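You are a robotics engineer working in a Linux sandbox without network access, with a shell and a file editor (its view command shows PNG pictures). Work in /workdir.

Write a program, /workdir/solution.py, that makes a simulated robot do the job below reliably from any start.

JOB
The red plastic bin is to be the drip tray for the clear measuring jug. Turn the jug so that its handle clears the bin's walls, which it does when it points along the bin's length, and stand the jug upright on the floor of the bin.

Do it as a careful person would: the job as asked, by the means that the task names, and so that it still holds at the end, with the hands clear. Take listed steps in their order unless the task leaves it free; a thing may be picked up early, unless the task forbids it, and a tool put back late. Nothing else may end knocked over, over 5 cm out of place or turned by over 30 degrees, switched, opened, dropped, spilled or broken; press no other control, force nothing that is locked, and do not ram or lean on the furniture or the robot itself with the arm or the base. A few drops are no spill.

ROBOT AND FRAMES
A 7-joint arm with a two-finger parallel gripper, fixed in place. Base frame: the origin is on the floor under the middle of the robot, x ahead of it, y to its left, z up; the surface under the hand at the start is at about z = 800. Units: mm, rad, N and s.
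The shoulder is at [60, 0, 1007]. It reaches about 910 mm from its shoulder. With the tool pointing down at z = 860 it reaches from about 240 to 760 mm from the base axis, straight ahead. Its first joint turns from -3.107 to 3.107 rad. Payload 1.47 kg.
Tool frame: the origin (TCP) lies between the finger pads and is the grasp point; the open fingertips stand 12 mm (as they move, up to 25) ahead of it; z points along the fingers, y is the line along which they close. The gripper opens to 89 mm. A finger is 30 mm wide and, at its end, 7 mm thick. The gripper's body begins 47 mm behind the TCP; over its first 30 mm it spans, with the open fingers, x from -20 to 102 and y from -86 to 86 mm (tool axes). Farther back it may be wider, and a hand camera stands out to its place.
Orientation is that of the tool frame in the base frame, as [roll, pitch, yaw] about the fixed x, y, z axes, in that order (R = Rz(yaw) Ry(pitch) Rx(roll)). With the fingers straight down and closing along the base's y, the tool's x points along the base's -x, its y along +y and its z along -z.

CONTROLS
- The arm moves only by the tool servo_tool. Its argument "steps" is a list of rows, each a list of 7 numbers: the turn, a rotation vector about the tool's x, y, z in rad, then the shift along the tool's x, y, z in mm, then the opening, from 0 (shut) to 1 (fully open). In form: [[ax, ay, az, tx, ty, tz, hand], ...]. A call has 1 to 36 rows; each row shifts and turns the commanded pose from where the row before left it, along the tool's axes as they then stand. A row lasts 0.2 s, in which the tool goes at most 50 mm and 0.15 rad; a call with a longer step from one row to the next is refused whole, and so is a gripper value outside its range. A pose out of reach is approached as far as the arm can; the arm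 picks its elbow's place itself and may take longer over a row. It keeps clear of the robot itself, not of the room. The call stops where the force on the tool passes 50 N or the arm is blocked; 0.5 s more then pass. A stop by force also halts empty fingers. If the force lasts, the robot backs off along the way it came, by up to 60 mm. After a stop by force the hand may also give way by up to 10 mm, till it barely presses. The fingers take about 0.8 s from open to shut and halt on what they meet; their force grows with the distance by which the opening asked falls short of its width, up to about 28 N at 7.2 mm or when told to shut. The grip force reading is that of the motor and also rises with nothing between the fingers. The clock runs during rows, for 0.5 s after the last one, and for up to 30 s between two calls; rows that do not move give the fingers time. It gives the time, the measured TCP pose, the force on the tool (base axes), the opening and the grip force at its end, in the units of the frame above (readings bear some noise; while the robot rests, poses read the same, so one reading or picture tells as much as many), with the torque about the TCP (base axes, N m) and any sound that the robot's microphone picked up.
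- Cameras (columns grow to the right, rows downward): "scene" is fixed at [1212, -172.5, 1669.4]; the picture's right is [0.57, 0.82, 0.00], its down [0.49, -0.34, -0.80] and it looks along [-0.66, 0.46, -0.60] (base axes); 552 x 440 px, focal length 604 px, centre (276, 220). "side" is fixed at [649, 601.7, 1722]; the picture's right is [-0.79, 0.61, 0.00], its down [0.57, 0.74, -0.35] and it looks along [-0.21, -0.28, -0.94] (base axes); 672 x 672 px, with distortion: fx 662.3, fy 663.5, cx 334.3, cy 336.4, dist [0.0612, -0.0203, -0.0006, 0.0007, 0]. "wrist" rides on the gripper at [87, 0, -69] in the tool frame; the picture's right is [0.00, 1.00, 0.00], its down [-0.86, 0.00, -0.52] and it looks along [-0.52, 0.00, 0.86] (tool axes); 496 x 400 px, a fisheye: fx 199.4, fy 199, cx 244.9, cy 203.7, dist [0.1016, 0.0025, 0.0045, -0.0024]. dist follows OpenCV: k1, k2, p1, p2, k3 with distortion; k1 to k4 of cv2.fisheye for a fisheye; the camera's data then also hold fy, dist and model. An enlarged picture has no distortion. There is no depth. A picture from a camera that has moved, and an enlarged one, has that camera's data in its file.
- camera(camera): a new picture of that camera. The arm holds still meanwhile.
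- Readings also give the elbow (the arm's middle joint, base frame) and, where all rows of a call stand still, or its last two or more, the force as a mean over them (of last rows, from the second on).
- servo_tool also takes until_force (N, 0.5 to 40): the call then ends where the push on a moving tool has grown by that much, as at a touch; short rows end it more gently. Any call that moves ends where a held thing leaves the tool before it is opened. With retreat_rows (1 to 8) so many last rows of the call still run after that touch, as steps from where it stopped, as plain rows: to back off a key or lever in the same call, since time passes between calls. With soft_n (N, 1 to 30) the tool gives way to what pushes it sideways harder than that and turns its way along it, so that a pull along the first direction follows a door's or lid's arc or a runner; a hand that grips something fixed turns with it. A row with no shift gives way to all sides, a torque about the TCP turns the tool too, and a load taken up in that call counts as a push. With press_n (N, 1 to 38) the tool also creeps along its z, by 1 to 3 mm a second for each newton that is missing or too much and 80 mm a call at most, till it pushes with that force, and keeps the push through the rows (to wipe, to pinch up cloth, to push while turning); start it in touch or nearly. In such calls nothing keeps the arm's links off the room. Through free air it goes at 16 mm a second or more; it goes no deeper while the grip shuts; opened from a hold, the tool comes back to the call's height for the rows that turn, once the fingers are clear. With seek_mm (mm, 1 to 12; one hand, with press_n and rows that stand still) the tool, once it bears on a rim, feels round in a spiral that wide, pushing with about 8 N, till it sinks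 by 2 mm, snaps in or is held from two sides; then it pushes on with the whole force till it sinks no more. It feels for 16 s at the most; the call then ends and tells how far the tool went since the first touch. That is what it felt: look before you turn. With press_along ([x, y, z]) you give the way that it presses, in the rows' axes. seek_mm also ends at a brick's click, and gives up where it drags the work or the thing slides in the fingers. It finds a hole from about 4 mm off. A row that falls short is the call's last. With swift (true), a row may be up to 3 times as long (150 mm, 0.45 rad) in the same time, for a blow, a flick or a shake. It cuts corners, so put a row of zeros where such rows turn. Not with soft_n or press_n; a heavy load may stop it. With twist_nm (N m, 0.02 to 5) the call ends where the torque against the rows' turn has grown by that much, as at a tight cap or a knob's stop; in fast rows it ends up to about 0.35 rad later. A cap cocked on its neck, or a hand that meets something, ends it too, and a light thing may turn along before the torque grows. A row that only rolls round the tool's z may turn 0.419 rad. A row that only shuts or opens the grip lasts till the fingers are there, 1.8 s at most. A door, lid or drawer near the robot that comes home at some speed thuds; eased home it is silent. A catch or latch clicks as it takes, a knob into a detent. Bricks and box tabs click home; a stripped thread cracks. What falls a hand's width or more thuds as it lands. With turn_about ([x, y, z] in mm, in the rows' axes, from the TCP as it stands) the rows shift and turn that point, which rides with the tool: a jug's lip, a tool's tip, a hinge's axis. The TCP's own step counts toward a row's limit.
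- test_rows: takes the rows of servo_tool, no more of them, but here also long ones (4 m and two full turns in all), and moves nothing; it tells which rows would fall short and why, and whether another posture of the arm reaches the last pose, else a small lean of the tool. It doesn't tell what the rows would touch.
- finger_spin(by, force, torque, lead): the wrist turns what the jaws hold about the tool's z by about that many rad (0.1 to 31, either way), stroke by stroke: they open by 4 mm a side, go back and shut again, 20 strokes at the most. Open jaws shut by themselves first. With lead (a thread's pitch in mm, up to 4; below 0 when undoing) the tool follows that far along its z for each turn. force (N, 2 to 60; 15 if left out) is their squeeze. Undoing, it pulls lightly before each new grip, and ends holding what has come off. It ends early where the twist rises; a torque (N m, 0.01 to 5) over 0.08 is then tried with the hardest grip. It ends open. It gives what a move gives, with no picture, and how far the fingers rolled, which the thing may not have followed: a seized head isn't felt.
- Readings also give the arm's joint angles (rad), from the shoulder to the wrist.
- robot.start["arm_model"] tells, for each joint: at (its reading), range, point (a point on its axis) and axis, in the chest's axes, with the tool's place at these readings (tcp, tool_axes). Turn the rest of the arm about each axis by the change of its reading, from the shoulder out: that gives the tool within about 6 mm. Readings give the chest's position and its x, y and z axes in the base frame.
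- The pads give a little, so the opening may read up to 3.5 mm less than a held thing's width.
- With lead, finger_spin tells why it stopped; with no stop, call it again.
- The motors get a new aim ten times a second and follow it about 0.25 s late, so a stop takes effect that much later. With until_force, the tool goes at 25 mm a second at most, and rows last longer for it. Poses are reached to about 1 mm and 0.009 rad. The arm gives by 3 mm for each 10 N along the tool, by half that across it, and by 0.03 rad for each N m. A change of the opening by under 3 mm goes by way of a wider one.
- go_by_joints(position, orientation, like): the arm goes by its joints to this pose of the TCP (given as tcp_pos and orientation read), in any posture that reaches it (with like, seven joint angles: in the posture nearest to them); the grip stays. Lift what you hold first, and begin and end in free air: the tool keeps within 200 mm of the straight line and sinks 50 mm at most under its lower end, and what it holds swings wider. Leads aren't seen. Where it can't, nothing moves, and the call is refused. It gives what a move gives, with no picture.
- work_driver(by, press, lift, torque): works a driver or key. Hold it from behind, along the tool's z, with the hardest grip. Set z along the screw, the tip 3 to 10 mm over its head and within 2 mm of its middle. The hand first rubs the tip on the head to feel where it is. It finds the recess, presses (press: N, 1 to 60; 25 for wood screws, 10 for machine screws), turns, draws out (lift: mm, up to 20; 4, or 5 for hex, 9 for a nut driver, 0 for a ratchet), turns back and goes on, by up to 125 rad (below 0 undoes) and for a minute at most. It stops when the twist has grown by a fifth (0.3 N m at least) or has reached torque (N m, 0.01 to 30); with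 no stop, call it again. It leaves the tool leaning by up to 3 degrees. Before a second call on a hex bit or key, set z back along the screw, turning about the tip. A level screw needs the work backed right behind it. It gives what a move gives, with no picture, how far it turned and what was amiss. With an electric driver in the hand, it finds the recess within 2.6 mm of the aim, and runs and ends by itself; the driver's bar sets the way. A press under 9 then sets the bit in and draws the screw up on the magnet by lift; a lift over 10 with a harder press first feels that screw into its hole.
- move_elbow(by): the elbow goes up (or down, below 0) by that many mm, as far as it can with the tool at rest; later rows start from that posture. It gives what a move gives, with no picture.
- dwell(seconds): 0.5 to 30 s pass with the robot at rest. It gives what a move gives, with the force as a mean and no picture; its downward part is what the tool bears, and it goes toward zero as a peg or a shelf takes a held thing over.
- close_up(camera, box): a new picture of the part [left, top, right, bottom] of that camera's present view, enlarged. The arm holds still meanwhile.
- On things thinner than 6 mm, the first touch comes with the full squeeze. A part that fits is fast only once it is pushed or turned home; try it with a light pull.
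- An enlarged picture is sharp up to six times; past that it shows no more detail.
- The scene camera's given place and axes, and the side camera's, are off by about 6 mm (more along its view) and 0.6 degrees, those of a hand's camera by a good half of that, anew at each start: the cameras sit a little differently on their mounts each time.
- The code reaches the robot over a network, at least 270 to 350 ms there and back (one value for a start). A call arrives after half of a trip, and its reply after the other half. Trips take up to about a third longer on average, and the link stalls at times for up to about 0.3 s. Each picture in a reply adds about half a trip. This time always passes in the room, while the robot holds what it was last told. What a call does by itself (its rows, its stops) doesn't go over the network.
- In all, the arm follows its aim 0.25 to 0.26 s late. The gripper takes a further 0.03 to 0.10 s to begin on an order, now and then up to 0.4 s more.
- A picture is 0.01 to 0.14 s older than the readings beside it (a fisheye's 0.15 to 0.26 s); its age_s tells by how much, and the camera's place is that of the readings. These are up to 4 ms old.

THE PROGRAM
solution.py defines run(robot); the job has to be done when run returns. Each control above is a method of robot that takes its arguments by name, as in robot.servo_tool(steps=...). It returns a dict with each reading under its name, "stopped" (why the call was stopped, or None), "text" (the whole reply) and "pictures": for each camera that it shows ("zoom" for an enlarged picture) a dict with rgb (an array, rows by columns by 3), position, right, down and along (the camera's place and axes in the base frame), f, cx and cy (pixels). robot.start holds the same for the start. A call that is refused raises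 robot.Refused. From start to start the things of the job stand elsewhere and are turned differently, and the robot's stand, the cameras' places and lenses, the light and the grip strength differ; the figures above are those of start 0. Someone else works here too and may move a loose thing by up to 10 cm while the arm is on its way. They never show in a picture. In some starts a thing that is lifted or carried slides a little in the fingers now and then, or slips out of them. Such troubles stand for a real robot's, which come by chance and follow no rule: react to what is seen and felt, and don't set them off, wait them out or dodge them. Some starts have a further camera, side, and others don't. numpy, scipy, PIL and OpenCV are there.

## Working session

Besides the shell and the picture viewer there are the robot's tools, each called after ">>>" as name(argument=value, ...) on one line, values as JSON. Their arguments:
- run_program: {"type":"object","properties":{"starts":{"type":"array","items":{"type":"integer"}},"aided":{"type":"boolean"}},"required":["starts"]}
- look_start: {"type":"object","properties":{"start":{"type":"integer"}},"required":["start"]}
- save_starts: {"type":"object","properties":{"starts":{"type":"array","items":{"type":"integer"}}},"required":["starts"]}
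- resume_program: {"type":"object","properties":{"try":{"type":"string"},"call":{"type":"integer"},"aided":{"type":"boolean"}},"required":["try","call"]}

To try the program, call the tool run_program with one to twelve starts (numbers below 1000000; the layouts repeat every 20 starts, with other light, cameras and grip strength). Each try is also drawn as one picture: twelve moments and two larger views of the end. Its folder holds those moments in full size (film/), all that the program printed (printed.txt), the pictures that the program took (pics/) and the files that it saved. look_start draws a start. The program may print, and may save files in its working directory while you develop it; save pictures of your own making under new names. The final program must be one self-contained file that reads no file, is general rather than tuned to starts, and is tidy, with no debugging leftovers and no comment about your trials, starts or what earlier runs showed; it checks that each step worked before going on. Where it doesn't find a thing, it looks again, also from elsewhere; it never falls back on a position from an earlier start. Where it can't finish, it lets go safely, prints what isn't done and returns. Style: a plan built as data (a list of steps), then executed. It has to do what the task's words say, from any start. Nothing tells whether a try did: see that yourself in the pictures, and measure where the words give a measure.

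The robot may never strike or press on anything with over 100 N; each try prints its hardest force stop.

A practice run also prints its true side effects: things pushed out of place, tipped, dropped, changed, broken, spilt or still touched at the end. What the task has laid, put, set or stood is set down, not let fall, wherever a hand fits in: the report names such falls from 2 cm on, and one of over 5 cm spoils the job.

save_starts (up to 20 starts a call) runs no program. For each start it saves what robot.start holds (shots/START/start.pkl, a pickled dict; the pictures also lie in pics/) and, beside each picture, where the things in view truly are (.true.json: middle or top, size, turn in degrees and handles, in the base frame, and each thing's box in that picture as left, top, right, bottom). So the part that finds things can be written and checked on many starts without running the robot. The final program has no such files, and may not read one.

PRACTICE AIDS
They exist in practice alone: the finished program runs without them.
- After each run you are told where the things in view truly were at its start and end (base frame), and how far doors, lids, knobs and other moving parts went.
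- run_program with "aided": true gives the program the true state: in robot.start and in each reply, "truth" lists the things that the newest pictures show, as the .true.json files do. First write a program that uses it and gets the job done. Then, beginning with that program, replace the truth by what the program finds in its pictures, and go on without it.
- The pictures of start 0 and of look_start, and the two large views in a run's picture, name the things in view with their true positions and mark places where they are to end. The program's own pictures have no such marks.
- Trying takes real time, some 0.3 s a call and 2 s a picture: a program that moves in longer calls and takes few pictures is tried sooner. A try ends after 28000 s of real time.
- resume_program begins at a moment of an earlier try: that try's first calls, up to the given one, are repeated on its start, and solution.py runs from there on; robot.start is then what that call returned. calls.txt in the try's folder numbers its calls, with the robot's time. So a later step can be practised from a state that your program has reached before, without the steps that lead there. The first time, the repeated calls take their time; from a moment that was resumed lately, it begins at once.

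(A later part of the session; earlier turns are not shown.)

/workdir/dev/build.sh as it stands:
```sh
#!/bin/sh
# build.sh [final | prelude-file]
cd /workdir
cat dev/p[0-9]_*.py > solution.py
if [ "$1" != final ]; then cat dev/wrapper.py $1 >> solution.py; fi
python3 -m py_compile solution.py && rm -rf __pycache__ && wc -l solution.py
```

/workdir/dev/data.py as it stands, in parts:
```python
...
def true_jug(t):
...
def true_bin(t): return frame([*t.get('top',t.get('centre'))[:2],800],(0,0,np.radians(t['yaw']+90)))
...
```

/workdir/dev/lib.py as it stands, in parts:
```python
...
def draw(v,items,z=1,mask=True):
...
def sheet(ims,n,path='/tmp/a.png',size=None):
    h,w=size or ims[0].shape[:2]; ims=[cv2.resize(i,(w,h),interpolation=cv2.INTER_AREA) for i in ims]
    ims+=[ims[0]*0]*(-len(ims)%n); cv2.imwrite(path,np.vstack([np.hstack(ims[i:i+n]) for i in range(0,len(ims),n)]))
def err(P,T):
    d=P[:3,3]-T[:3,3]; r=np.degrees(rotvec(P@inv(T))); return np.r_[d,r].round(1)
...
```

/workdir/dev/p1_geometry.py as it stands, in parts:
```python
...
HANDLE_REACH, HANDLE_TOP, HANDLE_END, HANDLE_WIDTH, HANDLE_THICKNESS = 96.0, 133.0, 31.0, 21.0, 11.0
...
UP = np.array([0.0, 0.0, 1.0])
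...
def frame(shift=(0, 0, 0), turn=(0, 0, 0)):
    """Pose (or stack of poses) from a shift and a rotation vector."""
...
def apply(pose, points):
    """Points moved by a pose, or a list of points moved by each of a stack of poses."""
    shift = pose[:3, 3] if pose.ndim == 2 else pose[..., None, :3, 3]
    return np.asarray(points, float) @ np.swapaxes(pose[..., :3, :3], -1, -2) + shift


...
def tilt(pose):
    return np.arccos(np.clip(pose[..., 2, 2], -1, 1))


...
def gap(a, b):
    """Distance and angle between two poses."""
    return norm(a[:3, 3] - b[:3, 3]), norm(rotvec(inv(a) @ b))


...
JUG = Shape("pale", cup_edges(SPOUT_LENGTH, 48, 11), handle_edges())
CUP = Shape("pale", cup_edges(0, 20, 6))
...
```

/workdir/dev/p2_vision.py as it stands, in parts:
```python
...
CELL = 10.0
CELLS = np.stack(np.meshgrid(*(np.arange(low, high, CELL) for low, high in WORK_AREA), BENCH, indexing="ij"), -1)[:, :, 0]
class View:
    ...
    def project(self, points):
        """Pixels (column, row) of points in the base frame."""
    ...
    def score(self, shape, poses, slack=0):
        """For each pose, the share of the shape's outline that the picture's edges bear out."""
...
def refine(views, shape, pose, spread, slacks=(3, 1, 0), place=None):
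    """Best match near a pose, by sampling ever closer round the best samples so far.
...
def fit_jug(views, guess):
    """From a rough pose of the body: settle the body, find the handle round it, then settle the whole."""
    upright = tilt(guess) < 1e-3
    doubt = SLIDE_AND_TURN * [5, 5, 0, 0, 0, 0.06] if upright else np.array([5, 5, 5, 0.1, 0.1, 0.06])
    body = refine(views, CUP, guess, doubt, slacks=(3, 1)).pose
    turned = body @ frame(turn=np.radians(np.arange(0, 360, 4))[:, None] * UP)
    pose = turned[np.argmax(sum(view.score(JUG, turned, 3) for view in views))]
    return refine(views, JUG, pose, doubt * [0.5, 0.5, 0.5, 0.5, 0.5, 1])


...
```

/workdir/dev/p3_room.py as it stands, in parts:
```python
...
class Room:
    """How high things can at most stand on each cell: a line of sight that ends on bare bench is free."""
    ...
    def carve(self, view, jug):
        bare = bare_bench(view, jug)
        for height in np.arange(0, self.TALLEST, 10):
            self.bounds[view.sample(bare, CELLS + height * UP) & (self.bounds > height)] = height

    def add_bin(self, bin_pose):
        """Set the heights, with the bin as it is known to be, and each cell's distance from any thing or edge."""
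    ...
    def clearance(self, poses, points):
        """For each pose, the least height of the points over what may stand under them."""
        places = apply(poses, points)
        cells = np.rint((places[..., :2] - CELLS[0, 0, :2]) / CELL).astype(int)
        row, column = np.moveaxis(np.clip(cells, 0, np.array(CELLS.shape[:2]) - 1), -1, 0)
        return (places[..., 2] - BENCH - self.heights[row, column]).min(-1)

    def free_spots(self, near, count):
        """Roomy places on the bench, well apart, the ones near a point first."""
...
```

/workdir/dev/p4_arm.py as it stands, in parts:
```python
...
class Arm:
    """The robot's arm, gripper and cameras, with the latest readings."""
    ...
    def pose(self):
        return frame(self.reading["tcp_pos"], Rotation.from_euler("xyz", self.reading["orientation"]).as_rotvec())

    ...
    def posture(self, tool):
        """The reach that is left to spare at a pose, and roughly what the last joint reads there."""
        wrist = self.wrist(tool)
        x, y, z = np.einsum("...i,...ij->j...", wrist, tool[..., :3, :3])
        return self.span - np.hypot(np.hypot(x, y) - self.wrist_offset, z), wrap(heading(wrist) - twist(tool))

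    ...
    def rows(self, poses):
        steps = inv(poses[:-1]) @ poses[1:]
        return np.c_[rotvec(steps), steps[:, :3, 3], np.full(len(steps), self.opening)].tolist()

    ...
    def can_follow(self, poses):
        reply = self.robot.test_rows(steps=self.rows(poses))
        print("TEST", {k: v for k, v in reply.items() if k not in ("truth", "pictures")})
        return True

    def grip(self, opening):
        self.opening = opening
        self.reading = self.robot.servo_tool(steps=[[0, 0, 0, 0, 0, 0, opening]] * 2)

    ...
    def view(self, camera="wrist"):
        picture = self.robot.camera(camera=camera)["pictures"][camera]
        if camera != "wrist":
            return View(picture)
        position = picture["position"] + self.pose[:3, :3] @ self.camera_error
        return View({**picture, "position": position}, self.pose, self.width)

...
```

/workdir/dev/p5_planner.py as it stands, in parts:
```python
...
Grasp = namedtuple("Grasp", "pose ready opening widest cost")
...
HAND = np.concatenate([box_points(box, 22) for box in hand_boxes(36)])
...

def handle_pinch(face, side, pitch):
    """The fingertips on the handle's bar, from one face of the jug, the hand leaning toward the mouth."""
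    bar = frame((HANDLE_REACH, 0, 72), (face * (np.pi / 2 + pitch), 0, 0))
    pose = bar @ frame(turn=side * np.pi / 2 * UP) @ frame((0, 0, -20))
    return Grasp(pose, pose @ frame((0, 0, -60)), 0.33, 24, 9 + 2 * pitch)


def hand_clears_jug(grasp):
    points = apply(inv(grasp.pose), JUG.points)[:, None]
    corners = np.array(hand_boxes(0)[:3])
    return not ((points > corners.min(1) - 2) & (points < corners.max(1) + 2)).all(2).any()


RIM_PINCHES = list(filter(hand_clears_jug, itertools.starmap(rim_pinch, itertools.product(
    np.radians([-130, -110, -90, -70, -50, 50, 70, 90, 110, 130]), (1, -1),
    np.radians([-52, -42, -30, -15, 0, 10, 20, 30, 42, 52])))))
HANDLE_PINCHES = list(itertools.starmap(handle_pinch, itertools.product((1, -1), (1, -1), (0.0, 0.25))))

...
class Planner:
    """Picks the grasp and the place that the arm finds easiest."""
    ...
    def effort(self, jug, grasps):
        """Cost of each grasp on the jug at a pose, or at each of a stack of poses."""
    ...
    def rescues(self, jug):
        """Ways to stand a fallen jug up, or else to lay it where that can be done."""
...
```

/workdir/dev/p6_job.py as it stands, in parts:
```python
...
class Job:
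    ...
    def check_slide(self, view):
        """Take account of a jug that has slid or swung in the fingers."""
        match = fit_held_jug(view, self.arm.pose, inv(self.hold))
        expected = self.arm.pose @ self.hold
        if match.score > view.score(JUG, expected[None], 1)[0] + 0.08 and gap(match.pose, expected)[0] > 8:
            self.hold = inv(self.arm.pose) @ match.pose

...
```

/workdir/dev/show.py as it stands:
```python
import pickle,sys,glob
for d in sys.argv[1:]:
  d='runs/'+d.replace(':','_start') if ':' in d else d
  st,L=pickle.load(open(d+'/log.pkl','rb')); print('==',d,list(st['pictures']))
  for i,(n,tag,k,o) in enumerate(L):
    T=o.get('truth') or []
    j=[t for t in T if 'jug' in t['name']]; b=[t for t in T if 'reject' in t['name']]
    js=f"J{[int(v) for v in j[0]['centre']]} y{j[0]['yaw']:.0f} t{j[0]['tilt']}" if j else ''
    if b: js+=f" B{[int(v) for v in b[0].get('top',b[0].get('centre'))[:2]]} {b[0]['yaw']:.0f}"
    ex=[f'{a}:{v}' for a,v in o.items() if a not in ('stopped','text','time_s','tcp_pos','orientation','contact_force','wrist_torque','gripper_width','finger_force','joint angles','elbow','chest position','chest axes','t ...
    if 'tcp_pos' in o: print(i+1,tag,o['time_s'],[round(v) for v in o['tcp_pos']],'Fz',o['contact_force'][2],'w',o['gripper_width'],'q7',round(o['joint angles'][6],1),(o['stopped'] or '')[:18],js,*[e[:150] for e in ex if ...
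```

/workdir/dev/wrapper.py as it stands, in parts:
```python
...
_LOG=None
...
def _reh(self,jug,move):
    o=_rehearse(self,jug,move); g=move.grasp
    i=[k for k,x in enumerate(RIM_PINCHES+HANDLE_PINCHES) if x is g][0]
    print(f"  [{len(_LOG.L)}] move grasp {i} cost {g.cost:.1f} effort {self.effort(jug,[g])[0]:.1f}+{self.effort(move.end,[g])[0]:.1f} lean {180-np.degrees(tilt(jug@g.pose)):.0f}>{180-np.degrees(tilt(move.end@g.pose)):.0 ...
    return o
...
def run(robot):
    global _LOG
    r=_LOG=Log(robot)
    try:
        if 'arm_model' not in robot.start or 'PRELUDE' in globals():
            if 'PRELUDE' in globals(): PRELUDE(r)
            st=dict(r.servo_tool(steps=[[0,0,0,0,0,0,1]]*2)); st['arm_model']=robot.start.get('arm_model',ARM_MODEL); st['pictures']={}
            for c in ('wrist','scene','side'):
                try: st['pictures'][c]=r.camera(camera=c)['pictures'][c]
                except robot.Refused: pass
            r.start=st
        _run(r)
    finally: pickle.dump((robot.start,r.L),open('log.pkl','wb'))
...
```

```bash
cd /workdir; python3 dev/show.py 005:1 005:2
```

```text
== runs/005_start1 ['scene', 'wrist', 'side']
4 find_jug 16.9 [386, -105, 1065] Fz -0.1 w 88.7 q7 -0.2  J[451, -137, 872] y-91 t0 B[427, 554] -155
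8 approach 27.4 [507, -121, 1040] Fz 0.7 w 48.8 q7 1.4  J[451, -137, 872] y-91 t0 B[427, 554] -155
9 approach 30.4 [505, -123, 993] Fz 1.2 w 48.8 q7 1.4  J[429, -201, 872] y-92 t0 B[427, 554] -155
11 approach 33.9 [505, -122, 1040] Fz -0.3 w 48.8 q7 1.4  J[429, -201, 872] y-92 t0 B[427, 554] -155
12 find_jug 37.5 [382, -101, 1065] Fz -0.6 w 48.8 q7 -0.2  J[429, -201, 872] y-92 t0 B[427, 554] -155
16 approach 48.1 [484, -188, 1040] Fz -0.2 w 48.8 q7 1.3  J[429, -201, 872] y-92 t0 B[427, 554] -155
17 approach 51.2 [484, -187, 992] Fz -0.9 w 48.8 q7 1.3  J[429, -201, 872] y-92 t0 B[427, 554] -155
19 reach_in 55.0 [486, -187, 993] Fz 0.3 w 48.8 q7 1.3  J[429, -201, 872] y-92 t0 B[427, 554] -155
20 reach_in 59.0 [485, -186, 918] Fz 0.3 w 48.8 q7 1.4  J[429, -201, 872] y-92 t0 B[427, 554] -155
22 pinch 63.5 [485, -186, 918] Fz 0.1 w 6.1 q7 1.4  J[430, -201, 873] y-91 t0 B[427, 554] -155
23 lift 65.5 [485, -187, 1037] Fz -2.3 w 6.1 q7 1.3  J[430, -202, 992] y-91 t0 B[427, 554] -155
25 carry 73.4 [421, 241, 1041] Fz -1.0 w 6.1 q7 0.1  J[450, 192, 995] y15 t0 B[427, 554] -155
26 carry 78.1 [388, 514, 1042] Fz -1.5 w 5.5 q7 -0.7  J[430, 554, 995] y118 t3 B[427, 554] -155
28 line_up 85.5 [380, 516, 1045] Fz -1.7 w 6.1 q7 -0.6  J[427, 549, 997] y113 t1 B[427, 554] -155
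30 line_up 93.2 [381, 516, 1045] Fz -0.8 w 6.1 q7 -0.6  J[428, 548, 997] y112 t1 B[427, 554] -155
31 lower 97.9 [379, 516, 956] Fz -1.6 w 6.1 q7 -0.6  J[426, 548, 907] y112 t1 B[427, 554] -155
32 touch_down 101.7 [380, 517, 926] Fz 1.1 w 5.5 q7 -0.6 stopped in row 15: J[426, 549, 877] y113 t1 B[427, 554] -155
33 let_go 103.4 [380, 517, 926] Fz -0.9 w 36.0 q7 -0.6  J[427, 549, 876] y112 t0 B[427, 554] -155
34 let_go 107.5 [377, 522, 998] Fz -1.3 w 36.0 q7 -0.6  J[427, 549, 876] y112 t0 B[427, 554] -155
35 let_go 109.0 [376, 523, 1041] Fz 0.0 w 36.0 q7 -0.6  J[427, 549, 876] y112 t0 B[427, 554] -155
36 find_jug 111.8 [375, 449, 1064] Fz -0.5 w 36.0 q7 0.1  J[427, 549, 876] y112 t0 B[427, 554] -155
== runs/005_start2 ['scene', 'wrist', 'side']
4 find_jug 18.9 [432, 20, 1065] Fz -0.1 w 88.5 q7 0.2  J[486, 11, 872] y-157 t0 B[508, 347] -7
8 approach 27.0 [520, -33, 1040] Fz 0.2 w 48.8 q7 -0.5  J[486, 11, 872] y-157 t0 B[508, 347] -7
9 approach 30.0 [523, -36, 993] Fz -0.2 w 48.8 q7 -0.6  J[486, 11, 872] y-157 t0 B[508, 347] -7
11 reach_in 33.3 [522, -35, 993] Fz -1.2 w 48.8 q7 -0.5  J[486, 11, 872] y-157 t0 B[508, 347] -7
12 reach_in 37.4 [521, -35, 919] Fz 0.6 w 48.8 q7 -0.6  J[486, 11, 872] y-157 t0 B[508, 347] -7
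14 pinch 41.4 [521, -35, 919] Fz -0.7 w 6.1 q7 -0.6  J[487, 12, 873] y-159 t1 B[508, 347] -7
15 lift 43.4 [521, -35, 1039] Fz -2.0 w 6.1 q7 -0.5  J[487, 12, 993] y-159 t1 B[508, 347] -7
17 carry 51.0 [566, 354, 1043] Fz -2.2 w 6.1 q7 -1.0  J[508, 351, 995] y-101 t3 B[508, 347] -7
19 line_up 58.5 [567, 356, 1043] Fz -1.0 w 6.1 q7 -1.0  J[510, 351, 994] y-99 t3 B[508, 347] -7
20 lower 63.4 [567, 358, 952] Fz -1.5 w 6.1 q7 -1.1  J[509, 353, 904] y-99 t3 B[508, 347] -7
21 touch_down 66.9 [567, 356, 926] Fz -0.7 w 6.1 q7 -1.1 stopped in row 14: J[510, 351, 878] y-99 t3 B[508, 347] -7
22 let_go 68.5 [567, 356, 926] Fz 0.3 w 36.1 q7 -1.1  J[512, 355, 876] y-101 t0 B[508, 347] -7
23 let_go 72.6 [567, 357, 1000] Fz -0.4 w 36.1 q7 -1.0  J[512, 355, 876] y-101 t0 B[508, 347] -7
24 let_go 74.0 [567, 356, 1041] Fz 0.0 w 36.1 q7 -1.0  J[512, 355, 876] y-101 t0 B[508, 347] -7
25 find_jug 76.7 [456, 321, 1065] Fz 0.3 w 36.1 q7 0.0  J[512, 355, 876] y-101 t0 B[508, 347] -7
```

View /workdir/runs/005_start1/film.png

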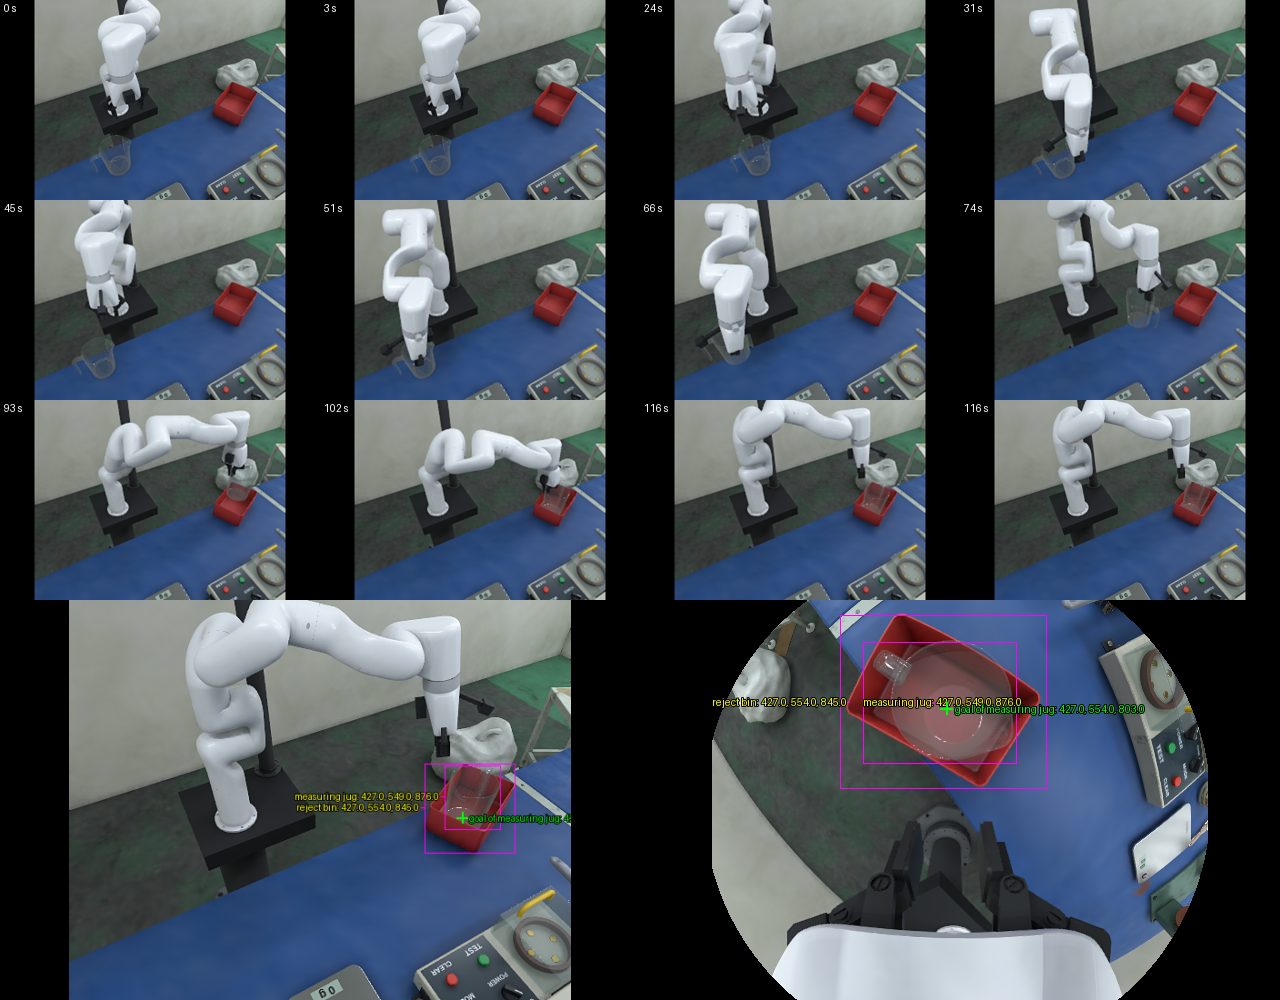

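```bash
cd /workdir; python3 - <<'E'
p='/workdir/dev/p4_arm.py'; s=open(p).read()
old=s[s.index("        reply = self.robot.test_rows"):s.index("    def grip(")]
s=s.replace(old,'''        return "every row is in reach" in self.robot.test_rows(steps=self.rows(poses))["text"]

''')
open(p,'w').write(s)
p='/workdir/dev/p6_job.py'; s=open(p).read()
s=s.replace("gap(match.pose, expected)[0] > 8","gap(match.pose, expected)[0] > 5"); open(p,'w').write(s)
p='/workdir/dev/wrapper.py'; s=open(p).read()
s=s.replace('''ok {o}")''','''ok {o} {'' if o else _LOG.L[-1][3]['text'][:260]}")'''); open(p,'w').write(s)
E
dev/build.sh
```

```text
1008 solution.py
```

>>> resume_program(try="003_start0", call=25, aided=true)

```text
start 0: the program crashed; ended at 35 s after 0 calls; force stops 0; side effects: none; picture: runs/006_start0/film.png
truly, at the start (base frame, mm): measuring jug middle [600.0, 232.0, 872.0], turned -157.0 degrees; reject bin top [464.0, 593.0, 803.0], turned 80.0 degrees
truly, at the end (base frame, mm): measuring jug middle [584.0, 323.0, 872.0], turned -161.0 degrees; reject bin top [464.0, 593.0, 803.0], turned 80.0 degrees; reject bin middle [464.0, 593.0, 845.0], turned 80.0 degrees; green test button middle [768.0, 327.0, 855.0], slid to -0.0 (shut 0.0, open 4.0); red clear button middle [768.0, 247.0, 855.0], slid to -0.0 (shut 0.0, open 4.0); tester guard lid middle [802.0, 455.0, 898.0], turned to -0.0 degrees (shut 0.0, open 92.0); tester power dial middle [838.0, 327.0, 859.0], turned to -35.0 degrees (shut -35.0, open 35.0)
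truly, parts that move: red clear button slides from 0 (shut) to 4 (open) mm: -0 at the start, -0 to -0 on the way, -0 at the end; green test button slides from 0 (shut) to 4 (open) mm: -0 at the start, -0 to -0 on the way, -0 at the end; bench scale tare button slides from 0 (shut) to 2 (open) mm: -0 at the start, -0 to -0 on the way, -0 at the end; tester mode dial turns from -35 (shut) to 35 (open) degrees: -35 at the start, -35 to -35 on the way, -35 at the end; tester power dial turns from -35 (shut) to 35 (open) degrees: -35 at the start, -35 to -35 on the way, -35 at the end; tester guard lid turns from 0 (shut) to 92 (open) degrees: -0 at the start, -0 to -0 on the way, -0 at the end; coil former turns from 0 (shut) to 360 (open) degrees: 0 at the start, 0 to 0 on the way, 0 at the end
Traceback (most recent call last):
  File "solution.py", line 1006, in run
    _run(r)
    ~~~~^^^
  File "solution.py", line 939, in run
    job = Job(robot)
  File "solution.py", line 736, in __init__
    self.arm, self.room = Arm(robot), Room()
                          ~~~^^^^^^^
  File "solution.py", line 506, in __init__
    self.camera_place = apply(inv(self.pose), pictures["wrist"]["position"])
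                                              ~~~~~~~~^^^^^^^^^
KeyError: 'wrist'
```

>>> resume_program(try="004_start13", call=23, aided=true)

```text
start 13: the program crashed; ended at 43 s after 0 calls; force stops 0; side effects: jug tipped; picture: runs/007_start13/film.png
truly, at the start (base frame, mm): measuring jug middle [502.0, -55.0, 872.0], turned 97.0 degrees; reject bin top [467.0, 542.0, 803.0], turned -47.0 degrees; reject bin middle [467.0, 542.0, 845.0], turned -47.0 degrees
truly, at the end (base frame, mm): measuring jug middle [638.0, -122.0, 857.0], turned 53.0 degrees; reject bin top [467.0, 542.0, 803.0], turned -47.0 degrees; bench scale tare button middle [664.0, -70.0, 819.0], slid to -0.0 (shut 0.0, open 2.0); coil former middle [750.0, -285.0, 930.0], turned to 0.0 degrees (shut 0.0, open 360.0); counter reset button middle [750.0, -370.0, 980.0], slid to -0.0 (shut 0.0, open 4.0); bench scale middle [750.0, -15.0, 809.0], turned -90.0 degrees; red clear button middle [768.0, 197.0, 855.0], slid to -0.0 (shut 0.0, open 4.0)
truly, parts that move: bench scale tare button slides from 0 (shut) to 2 (open) mm: -0 at the start, -0 to -0 on the way, -0 at the end; coil former turns from 0 (shut) to 360 (open) degrees: 0 at the start, 0 to 0 on the way, 0 at the end; red clear button slides from 0 (shut) to 4 (open) mm: -0 at the start, -0 to -0 on the way, -0 at the end; tester mode dial turns from -35 (shut) to 35 (open) degrees: -35 at the start, -35 to -35 on the way, -35 at the end; green test button slides from 0 (shut) to 4 (open) mm: -0 at the start, -0 to -0 on the way, -0 at the end; counter reset button slides from 0 (shut) to 4 (open) mm: -0 at the start, -0 to -0 on the way, -0 at the end; tester power dial turns from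 -35 (shut) to 35 (open) degrees: -35 at the start, -35 to -35 on the way, -35 at the end; winder crank turns from 0 (shut) to 360 (open) degrees: 0 at the start, 0 to 0 on the way, 0 at the end
Traceback (most recent call last):
  File "solution.py", line 1006, in run
    _run(r)
    ~~~~^^^
  File "solution.py", line 939, in run
    job = Job(robot)
  File "solution.py", line 736, in __init__
    self.arm, self.room = Arm(robot), Room()
                          ~~~^^^^^^^
  File "solution.py", line 506, in __init__
    self.camera_place = apply(inv(self.pose), pictures["wrist"]["position"])
                                              ~~~~~~~~^^^^^^^^^
KeyError: 'wrist'
```

```bash
cd /workdir; sed -i "s/if 'arm_model' not in robot.start or/if 'scene' not in robot.start['pictures'] or/" dev/wrapper.py; dev/build.sh
```

```text
1008 solution.py
```

>>> resume_program(try="004_start13", call=23, aided=true)

```text
start 13: the program ran to its end; ended at 118 s after 14 calls; force stops 0; side effects: jug tipped; picture: runs/008_start13/film.png
truly, at the start (base frame, mm): measuring jug middle [502.0, -55.0, 872.0], turned 97.0 degrees; reject bin top [467.0, 542.0, 803.0], turned -47.0 degrees; reject bin middle [467.0, 542.0, 845.0], turned -47.0 degrees
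truly, at the end (base frame, mm): measuring jug middle [638.0, -122.0, 857.0], turned 53.0 degrees; reject bin top [467.0, 542.0, 803.0], turned -47.0 degrees; bench scale tare button middle [664.0, -70.0, 819.0], slid to -0.0 (shut 0.0, open 2.0); bench scale middle [750.0, -15.0, 809.0], turned -90.0 degrees; red clear button middle [768.0, 197.0, 855.0], slid to -0.0 (shut 0.0, open 4.0); coil former middle [750.0, -285.0, 930.0], turned to 0.0 degrees (shut 0.0, open 360.0); tester mode dial middle [838.0, 197.0, 859.0], turned to -35.0 degrees (shut -35.0, open 35.0); green test button middle [768.0, 277.0, 855.0], slid to -0.0 (shut 0.0, open 4.0); lid middle [950.0, 30.0, 859.0], turned -90.0 degrees; tester power dial middle [838.0, 277.0, 859.0], turned to -35.0 degrees (shut -35.0, open 35.0); varnish tin middle [950.0, 30.0, 831.0], turned -90.0 degrees
truly, parts that move: bench scale tare button slides from 0 (shut) to 2 (open) mm: -0 at the start, -0 to -0 on the way, -0 at the end; coil former turns from 0 (shut) to 360 (open) degrees: 0 at the start, 0 to 0 on the way, 0 at the end; counter reset button slides from 0 (shut) to 4 (open) mm: -0 at the start, -0 to -0 on the way, -0 at the end; red clear button slides from 0 (shut) to 4 (open) mm: -0 at the start, -0 to -0 on the way, -0 at the end; winder crank turns from 0 (shut) to 360 (open) degrees: 0 at the start, 0 to 0 on the way, 0 at the end; tester mode dial turns from -35 (shut) to 35 (open) degrees: -35 at the start, -35 to -35 on the way, -35 at the end; green test button slides from 0 (shut) to 4 (open) mm: -0 at the start, -0 to -0 on the way, -0 at the end; tester power dial turns from -35 (shut) to 35 (open) degrees: -35 at the start, -35 to -35 on the way, -35 at the end
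  [9] search_jug 1v 0.21 [642.0, -114.0, 800.0] yaw 87 tilt 0 (1s)
  [13] search_jug 3v 0.45 [572.0, -88.0, 848.0] yaw -114 tilt 86 (29s)
  [14] fit_bin 0.55 [463.0, 547.0, 800.0] yaw 44 tilt 0 (2s)
no grasp and place are within reach
Not done: the jug was not seen standing in the bin with its handle along the bin's length.
```

```bash
cd /workdir; cat >> dev/lib.py <<'E'

import pickle
def state(run,upto=None,jug=None):
    """Arm, Room, truth from a log's find_jug views (no search)"""
    st,L=pickle.load(open(f'/workdir/runs/{run}/log.pkl','rb'))
    class R: Refused=RuntimeError
    r=R()
    if 'scene' in st['pictures'] and L[0][1]!='': r.start=st
    else:
        k=max(i for i,l in enumerate(L) if l[1]=='' and l[0]=='servo_tool')
        r.start=dict(L[k][3],arm_model=pickle.load(open('/workdir/shots/0/start.pkl','rb'))['arm_model'],pictures={})
        for l in L[k+1:]:
            if l[1]=='' : r.start['pictures'].update(l[3]['pictures'])
    arm=Arm(r); T={}; views=[]
    for n,tag,k,o in L[:upto]:
        for t in o.get('truth') or []: T[t['name']]=t
        if 'tcp_pos' in o: arm.reading=o
        if n=='camera' and k['camera']=='wrist' and tag:
            r.camera=lambda camera,o=o:o; views.append((tag,arm.view()))
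    return arm,views,T,L
def roomim(R,z=6):
    im=cv2.applyColorMap((R.heights*255/200).astype(np.uint8),cv2.COLORMAP_JET); im[R.space>0]=np.minimum(R.space[R.space>0]*1.5,255)[:,None]
    return cv2.resize(im,None,fx=z,fy=z,interpolation=0)
def plot(im,P,col,z=6):
    for c in ((P[:,:2]-CELLS[0,0,:2])/CELL+.5)*z: cv2.circle(im,(int(c[1]),int(c[0])),1,col,-1)
def breakdown(pl,J,grasps,n=8):
    e=pl.effort(J,grasps)+[g.cost for g in grasps]
    for i in np.argsort(e)[:n]:
        g=grasps[i]; T=J@g.pose; Rr=J@g.ready
        print(i,round(e[i],1),'tcp',T[:3,3].round(0),'lean',round(180-np.degrees(tilt(T))),'posture',np.round(pl.arm.posture(T),1),np.round(pl.arm.posture(Rr),1),'clear',pl.room.clearance(T[None],HAND).round(0),pl.room.clearance(Rr[None],HAND).round(0),'low',apply(T,HAND)[:,2].min().round(0))
E
cat > /tmp/t3.py <<'E'
exec(open('/workdir/dev/lib.py').read())
arm,views,T,L=state('008_start13'); print(T['measuring jug'])
vs=[v for t,v in views if t=='find_jug'][-3:]
J0=true_jug(T['measuring jug']); m=fit_jug(vs,J0); J=m.pose; print(m.score,err(J,J0)); print(J.round(2))
R=Room()
for v in vs: R.carve(v,J)
R.add_bin(true_bin(T['reject bin'])); pl=Planner(arm,R)
breakdown(pl,J,RIM_PINCHES); breakdown(pl,J,HANDLE_PINCHES)
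print(R.free_spots(J[:3,3],6))
t=time.time(); o=sorted(pl.rescues(J),key=lambda o:o[0]); print(time.time()-t,[round(c) for c,_ in o])
im=roomim(R); plot(im,apply(J,JUG.points),(255,0,255))
ims=[draw(v,[(JUG,J,(0,255,0))],1) for v in vs]; sheet(ims,3); a=cv2.imread('/tmp/a.png'); im=cv2.resize(im,(a.shape[1],int(im.shape[0]*a.shape[1]/im.shape[1])),interpolation=0); cv2.imwrite('/tmp/a.png',np.vstack([a,im]))
E
python3 /tmp/t3.py
```

```text
{'name': 'measuring jug', 'centre': [638.0, -122.0, 857.0], 'size': [173.0, 120.0, 145.0], 'yaw': 53.0, 'tilt': 86, 'foot_top_z': [777.0, 937.0], 'handles': [[691.0, -63.0, 873.0]]}
0.4528679299626713 [  0.5   2.   -1.  -92.7  71.3  -8.8]
[[ -0.12   0.61   0.79 572.41]
 [ -0.26   0.74  -0.61 -87.67]
 [ -0.96  -0.28   0.07 848.14]
 [  0.     0.     0.     1.  ]]
85 126.9 tcp [ 651. -218.  839.] lean 42 posture [-34.3   0. ] [-83.3   0. ] clear [-188.] [-189.] low 803.0
66 140.3 tcp [ 648. -220.  859.] lean 34 posture [-47.7   0.3] [-96.    0.2] clear [-160.] [-157.] low 830.0
191 154.1 tcp [ 713. -133.  886.] lean 39 posture [-60.1   0.1] [-107.7    0.1] clear [-110.] [-133.] low 850.0
49 165.1 tcp [ 649. -216.  879.] lean 36 posture [-71.7   0.5] [-118.6    0.5] clear [-142.] [-149.] low 845.0
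86 166.6 tcp [ 651. -218.  839.] lean 42 posture [-34.3  -3.1] [-83.3  -3.1] clear [-129.] [-189.] low 803.0
67 169.1 tcp [ 648. -220.  859.] lean 34 posture [-47.7  -2.9] [-96.   -2.9] clear [-113.] [-148.] low 830.0
84 179.4 tcp [ 645. -212.  838.] lean 50 posture [-66.7   0. ] [-125.   -0.] clear [-207.] [-203.] low 793.0
171 181.9 tcp [ 718. -129.  867.] lean 34 posture [-87.3   0.3] [-133.4    0.3] clear [-124.] [-148.] low 838.0
7 400.7 tcp [ 610. -174.  767.] lean 73 posture [102.   -0.3] [86.4 -0.4] clear [-227.] [-64.] low 719.0
6 409.0 tcp [ 606. -172.  767.] lean 74 posture [165.3  -0.1] [164.5  -0.2] clear [-83.] [-66.] low 717.0
5 426.1 tcp [ 610. -174.  767.] lean 73 posture [102.    2.9] [86.4  2.8] clear [-81.] [-64.] low 719.0
4 443.0 tcp [ 606. -172.  767.] lean 74 posture [165.3   3. ] [164.5   2.9] clear [-83.] [-66.] low 717.0
2 1012.3 tcp [ 630. -142.  756.] lean 106 posture [-88.1  -2.3] [-134.4   -2.3] clear [-298.] [-330.] low 636.0
0 1016.1 tcp [ 630. -142.  756.] lean 106 posture [-88.1   0.8] [-134.4    0.9] clear [-297.] [-365.] low 635.0
3 1042.8 tcp [ 633. -146.  756.] lean 105 posture [-137.8   -2.1] [-189.9   -2. ] clear [-294.] [-301.] low 642.0
1 1052.1 tcp [ 633. -146.  756.] lean 105 posture [-137.8    1.1] [-189.9    1.1] clear [-298.] [-301.] low 640.0
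[[ 510.  -90.  800.]
 [ 510.  -20.  800.]
 [ 510. -160.  800.]
 [ 510.   50.  800.]
 [ 520. -230.  800.]
 [ 560. -290.  800.]]
7.472371578216553 [127, 140, 154, 165, 167, 170, 179, 182, 182, 183, 193, 198, 199, 203, 205, 209, 212, 214, 215, 221, 223, 229, 231, 232, 553, 571, 579, 606, 1609, 1609, 1617, 1628]
```

View /tmp/a.png

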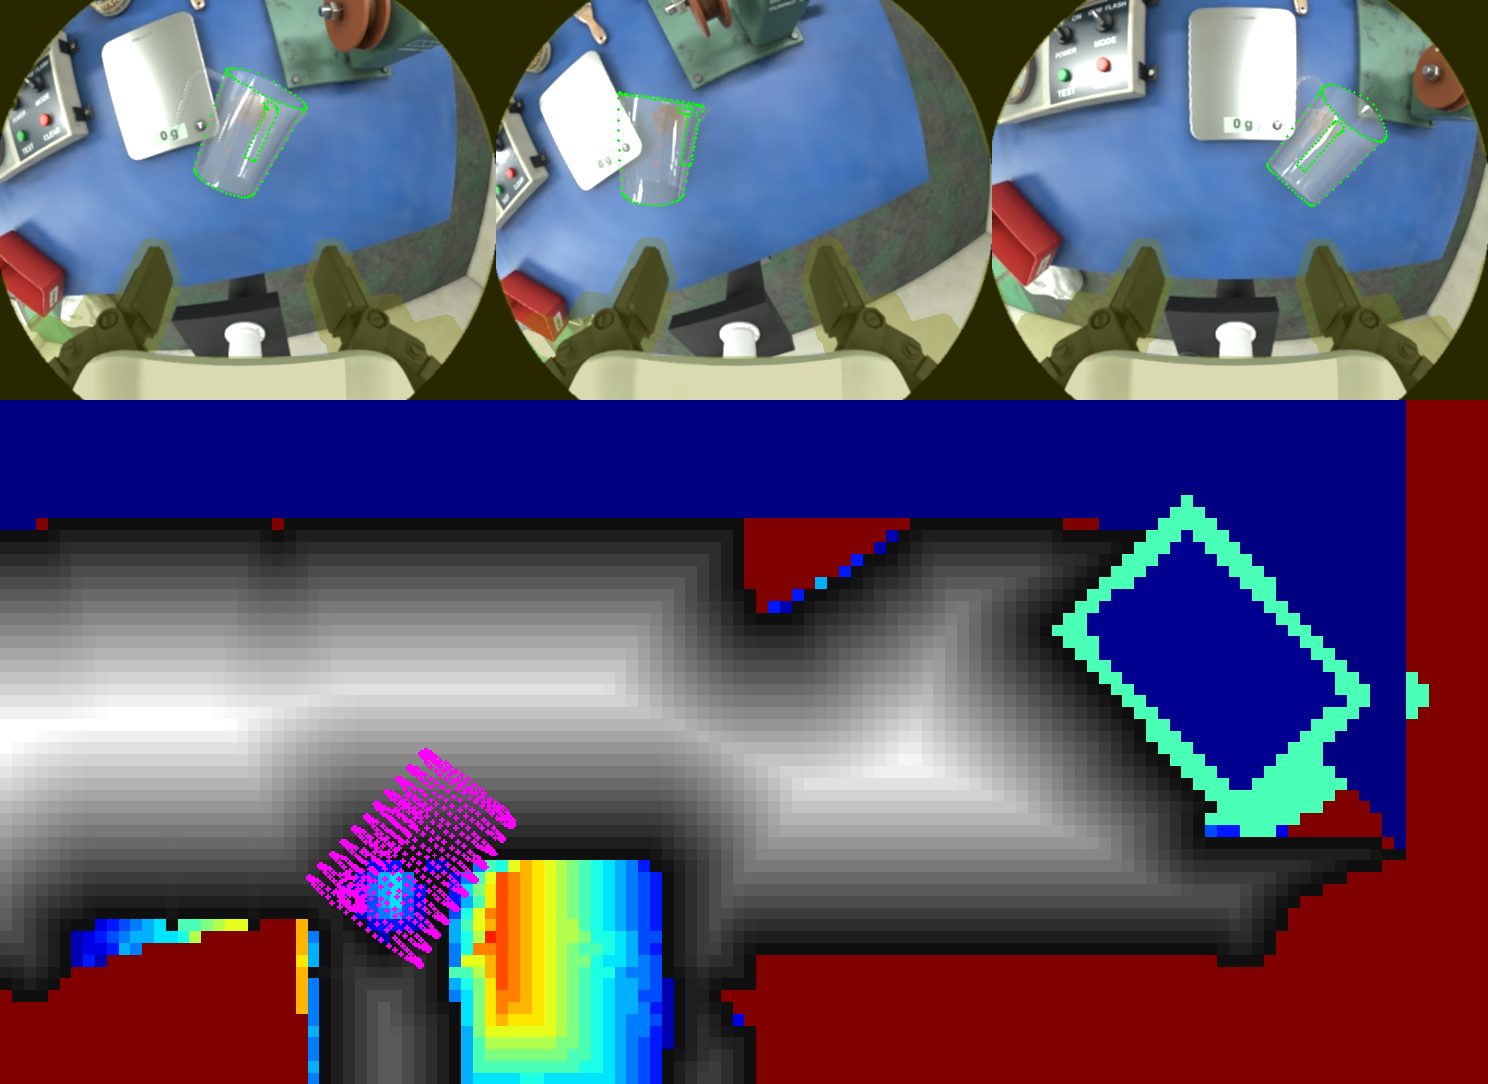

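```bash
cd /workdir; cat > /tmp/t4.py <<'E'
exec(open('/workdir/dev/lib.py').read())
arm,views,T,L=state('008_start13')
vs=[v for t,v in views if t=='find_jug'][-3:]
J0=true_jug(T['measuring jug']); print(J0.round(2))
body=refine(vs,CUP,J0,[5,5,5,.1,.1,.06],slacks=(3,1)); print(body.score,err(body.pose,J0))
print(refine(vs,JUG,J0,[2,2,2,.03,.03,.03]).score)
a=np.radians(np.arange(-180,180,8)); turned=body.pose@frame(turn=a[:,None]*UP)
low=apply(turned,JUG.points)[...,2].min(-1)
sc={k:np.array([v.score(JUG,turned,k) for v in vs]) for k in (3,1)}
for i in range(len(a)): print(int(np.degrees(a[i])),int(low[i]),sc[3][:,i].round(2),sc[3][:,i].mean().round(3),sc[1][:,i].mean().round(3))
ims=[]
for v in vs:
    c=v.project(apply(J0,CUP.centre)).astype(int); sl=(slice(max(c[1]-90,0)*3,(c[1]+90)*3),slice((c[0]-90)*3,(c[0]+90)*3))
    ims.append(draw(v,[],3)[sl])
for v in vs:
    c=v.project(apply(J0,CUP.centre)).astype(int); sl=(slice(max(c[1]-90,0)*3,(c[1]+90)*3),slice((c[0]-90)*3,(c[0]+90)*3))
    ims.append(draw(v,[(JUG,J0,(0,255,0))],3)[sl])
sheet(ims,3,size=(500,500))
E
python3 /tmp/t4.py
```

```text
[[  0.58  -0.17   0.79 571.95]
 [  0.79  -0.11  -0.6  -89.72]
 [  0.19   0.98   0.07 849.16]
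 [  0.     0.     0.     1.  ]]
0.5523389032861811 [ 1.1  2.  -0.7 -1.7  1.3 -1.3]
0.41811726086973394
-180 798 [0.39 0.4  0.4 ] 0.399 0.371
-172 798 [0.38 0.39 0.41] 0.394 0.363
-164 798 [0.37 0.39 0.46] 0.409 0.37
-156 788 [0.38 0.39 0.47] 0.412 0.38
-148 778 [0.42 0.39 0.42] 0.408 0.365
-140 769 [0.46 0.39 0.43] 0.426 0.375
-132 762 [0.44 0.39 0.45] 0.423 0.368
-124 757 [0.45 0.44 0.44] 0.441 0.388
-116 752 [0.49 0.48 0.51] 0.495 0.437
-108 750 [0.47 0.47 0.49] 0.476 0.414
-100 749 [0.41 0.51 0.44] 0.454 0.408
-92 749 [0.4  0.44 0.44] 0.43 0.392
-84 751 [0.45 0.38 0.43] 0.419 0.383
-76 755 [0.46 0.41 0.45] 0.439 0.384
-68 761 [0.44 0.41 0.39] 0.414 0.375
-59 767 [0.39 0.39 0.36] 0.381 0.354
-52 776 [0.39 0.44 0.37] 0.401 0.368
-44 785 [0.38 0.41 0.37] 0.387 0.358
-36 796 [0.37 0.39 0.37] 0.378 0.35
-28 798 [0.38 0.4  0.37] 0.384 0.354
-20 798 [0.4  0.4  0.39] 0.399 0.367
-12 798 [0.42 0.41 0.44] 0.422 0.386
-4 798 [0.43 0.41 0.47] 0.439 0.405
4 798 [0.44 0.42 0.47] 0.442 0.406
12 798 [0.44 0.43 0.42] 0.429 0.395
20 798 [0.42 0.43 0.4 ] 0.414 0.384
28 798 [0.4  0.42 0.41] 0.409 0.379
36 798 [0.39 0.42 0.42] 0.408 0.374
44 797 [0.39 0.41 0.42] 0.407 0.369
52 793 [0.4  0.4  0.46] 0.417 0.38
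59 790 [0.42 0.39 0.47] 0.429 0.385
68 788 [0.45 0.39 0.45] 0.431 0.382
76 786 [0.43 0.4  0.46] 0.429 0.383
84 786 [0.42 0.42 0.42] 0.418 0.37
92 787 [0.46 0.45 0.41] 0.439 0.396
100 789 [0.46 0.45 0.4 ] 0.438 0.397
108 792 [0.43 0.46 0.41] 0.436 0.4
116 796 [0.39 0.47 0.42] 0.425 0.39
124 798 [0.39 0.47 0.42] 0.428 0.387
132 798 [0.4  0.44 0.42] 0.419 0.387
140 798 [0.4  0.4  0.41] 0.401 0.374
148 798 [0.4 0.4 0.4] 0.401 0.376
156 798 [0.4 0.4 0.4] 0.401 0.373
164 798 [0.39 0.4  0.41] 0.401 0.373
172 798 [0.39 0.4  0.41] 0.399 0.372
```

View /tmp/a.png

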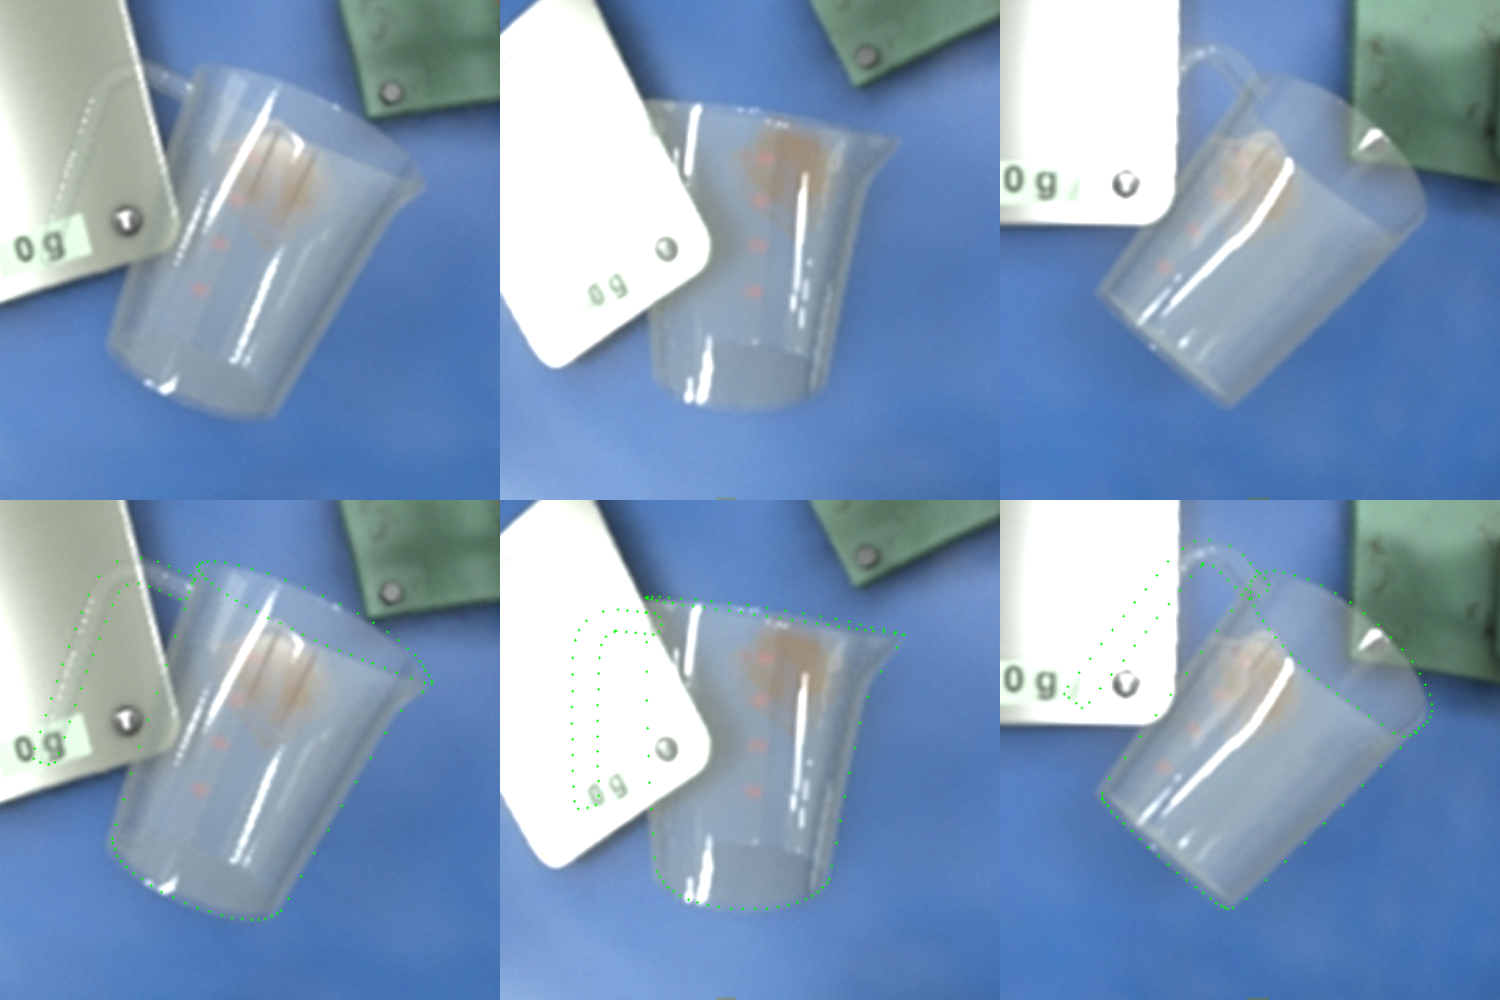

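```bash
cd /workdir; python3 - <<'E'
p='/workdir/dev/p2_vision.py'; s=open(p).read()
s=s.replace('''    pose = turned[np.argmax(sum(view.score(JUG, turned, 3) for view in views))]
''','''    sunk = apply(body, CUP.points)[:, 2].min() - apply(turned, JUG.points)[..., 2].min(-1)
    unlikely = 0.02 * np.maximum(turned[:, 2, 0], 0) + 0.01 * np.maximum(sunk - 4, 0)
    pose = turned[np.argmax(np.mean([view.score(JUG, turned, 3) for view in views], 0) - unlikely)]
''')
s=s.replace('''    """From a rough pose of the body: settle the body, find the handle round it, then settle the whole."""''','''    """From a rough pose of the body: settle the body, find the handle round it, then settle the whole.

    The handle of a fallen jug seldom points up, and cannot lie under the bench.
    """''')
open(p,'w').write(s)
p='/workdir/dev/p5_planner.py'; s=open(p).read()
old=s[s.index("def handle_pinch"):s.index("def hand_clears_jug")]
s=s.replace(old,'''def handle_pinch(face, side, pitch, back):
    """The fingertips on the handle's bar, from one face of the jug, the hand leaning toward the mouth."""
    bar = frame((HANDLE_REACH, 0, 72), (face * (np.pi / 2 + pitch), 0, 0))
    pose = bar @ frame(turn=side * np.pi / 2 * UP) @ frame((0, 0, -back))
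    return Grasp(pose, pose @ frame((0, 0, -60)), 0.32, 24, 2 * pitch + back / 2)


''')
s=s.replace("itertools.product((1, -1), (1, -1), (0.0, 0.25))))","itertools.product((1, -1), (1, -1), (0.0, 0.2), (15, 20))))")
open(p,'w').write(s)
E
dev/build.sh; python3 /tmp/t3.py
```

```text
1013 solution.py
{'name': 'measuring jug', 'centre': [638.0, -122.0, 857.0], 'size': [173.0, 120.0, 145.0], 'yaw': 53.0, 'tilt': 86, 'foot_top_z': [777.0, 937.0], 'handles': [[691.0, -63.0, 873.0]]}
0.41461316795728287 [ 0.5  2.1 -0.1 -1.2  1.1 -0.6]
[[  0.59  -0.15   0.79 572.42]
 [  0.79  -0.09  -0.61 -87.63]
 [  0.16   0.98   0.07 849.09]
 [  0.     0.     0.     1.  ]]
114 128.9 tcp [ 697. -152.  911.] lean 62 posture [-34.8  -0.3] [-83.9  -0.3] clear [-112.] [-126.] low 871.0
131 131.3 tcp [ 685. -167.  916.] lean 77 posture [-35.5  -0.6] [-84.6  -0.6] clear [-127.] [-132.] low 864.0
115 142.8 tcp [ 685. -167.  916.] lean 77 posture [-35.5   2.6] [-84.6   2.6] clear [-127.] [-132.] low 864.0
96 152.6 tcp [ 697. -152.  911.] lean 62 posture [-34.8   2.8] [-83.9   2.8] clear [-111.] [-126.] low 871.0
151 160.1 tcp [ 672. -183.  915.] lean 93 posture [-48.2  -0.8] [-96.5  -0.8] clear [-148.] [-149.] low 847.0
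132 162.9 tcp [ 672. -183.  915.] lean 93 posture [-48.2   2.3] [-96.5   2.3] clear [-148.] [-149.] low 845.0
113 176.0 tcp [ 690. -146.  909.] lean 65 posture [-68.6  -0.4] [-126.8   -0.4] clear [-112.] [-130.] low 866.0
130 176.7 tcp [ 678. -161.  915.] lean 77 posture [-68.   -0.7] [-126.3   -0.7] clear [-129.] [-134.] low 862.0
0 19.5 tcp [684. -57. 884.] lean 10 posture [121.    0.5] [113.6   0.5] clear [-102.] [-35.] low 857.0
2 21.2 tcp [686. -59. 884.] lean 12 posture [74.   0.5] [56.2  0.4] clear [-99.] [-38.] low 856.0
1 22.0 tcp [683. -58. 889.] lean 10 posture [120.6   0.5] [112.7   0.5] clear [-97.] [-30.] low 861.0
3 23.9 tcp [686. -60. 889.] lean 12 posture [72.8  0.5] [54.5  0.4] clear [-94.] [-33.] low 861.0
4 33.5 tcp [684. -57. 884.] lean 10 posture [121.   -2.6] [113.6  -2.6] clear [-102.] [-35.] low 857.0
5 36.0 tcp [683. -58. 889.] lean 10 posture [120.6  -2.6] [112.7  -2.6] clear [-97.] [-30.] low 861.0
6 37.5 tcp [686. -59. 884.] lean 12 posture [74.  -2.7] [56.2 -2.7] clear [-99.] [-38.] low 856.0
7 40.3 tcp [686. -60. 889.] lean 12 posture [72.8 -2.7] [54.5 -2.7] clear [-94.] [-33.] low 861.0
[[ 510.  -90.  800.]
 [ 510.  -20.  800.]
 [ 510. -160.  800.]
 [ 510.   50.  800.]
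 [ 520. -230.  800.]
 [ 560. -290.  800.]]
5.618408203125 [23, 25, 26, 26, 28, 29, 36, 37, 38, 40, 42, 45, 106, 109, 129, 131, 143, 153, 160, 163, 176, 177, 183, 196, 196, 199, 200, 203, 208, 212, 227, 228, 2797, 2803, 2806, 2852, 2855, 2858, 2861, 2909]
```

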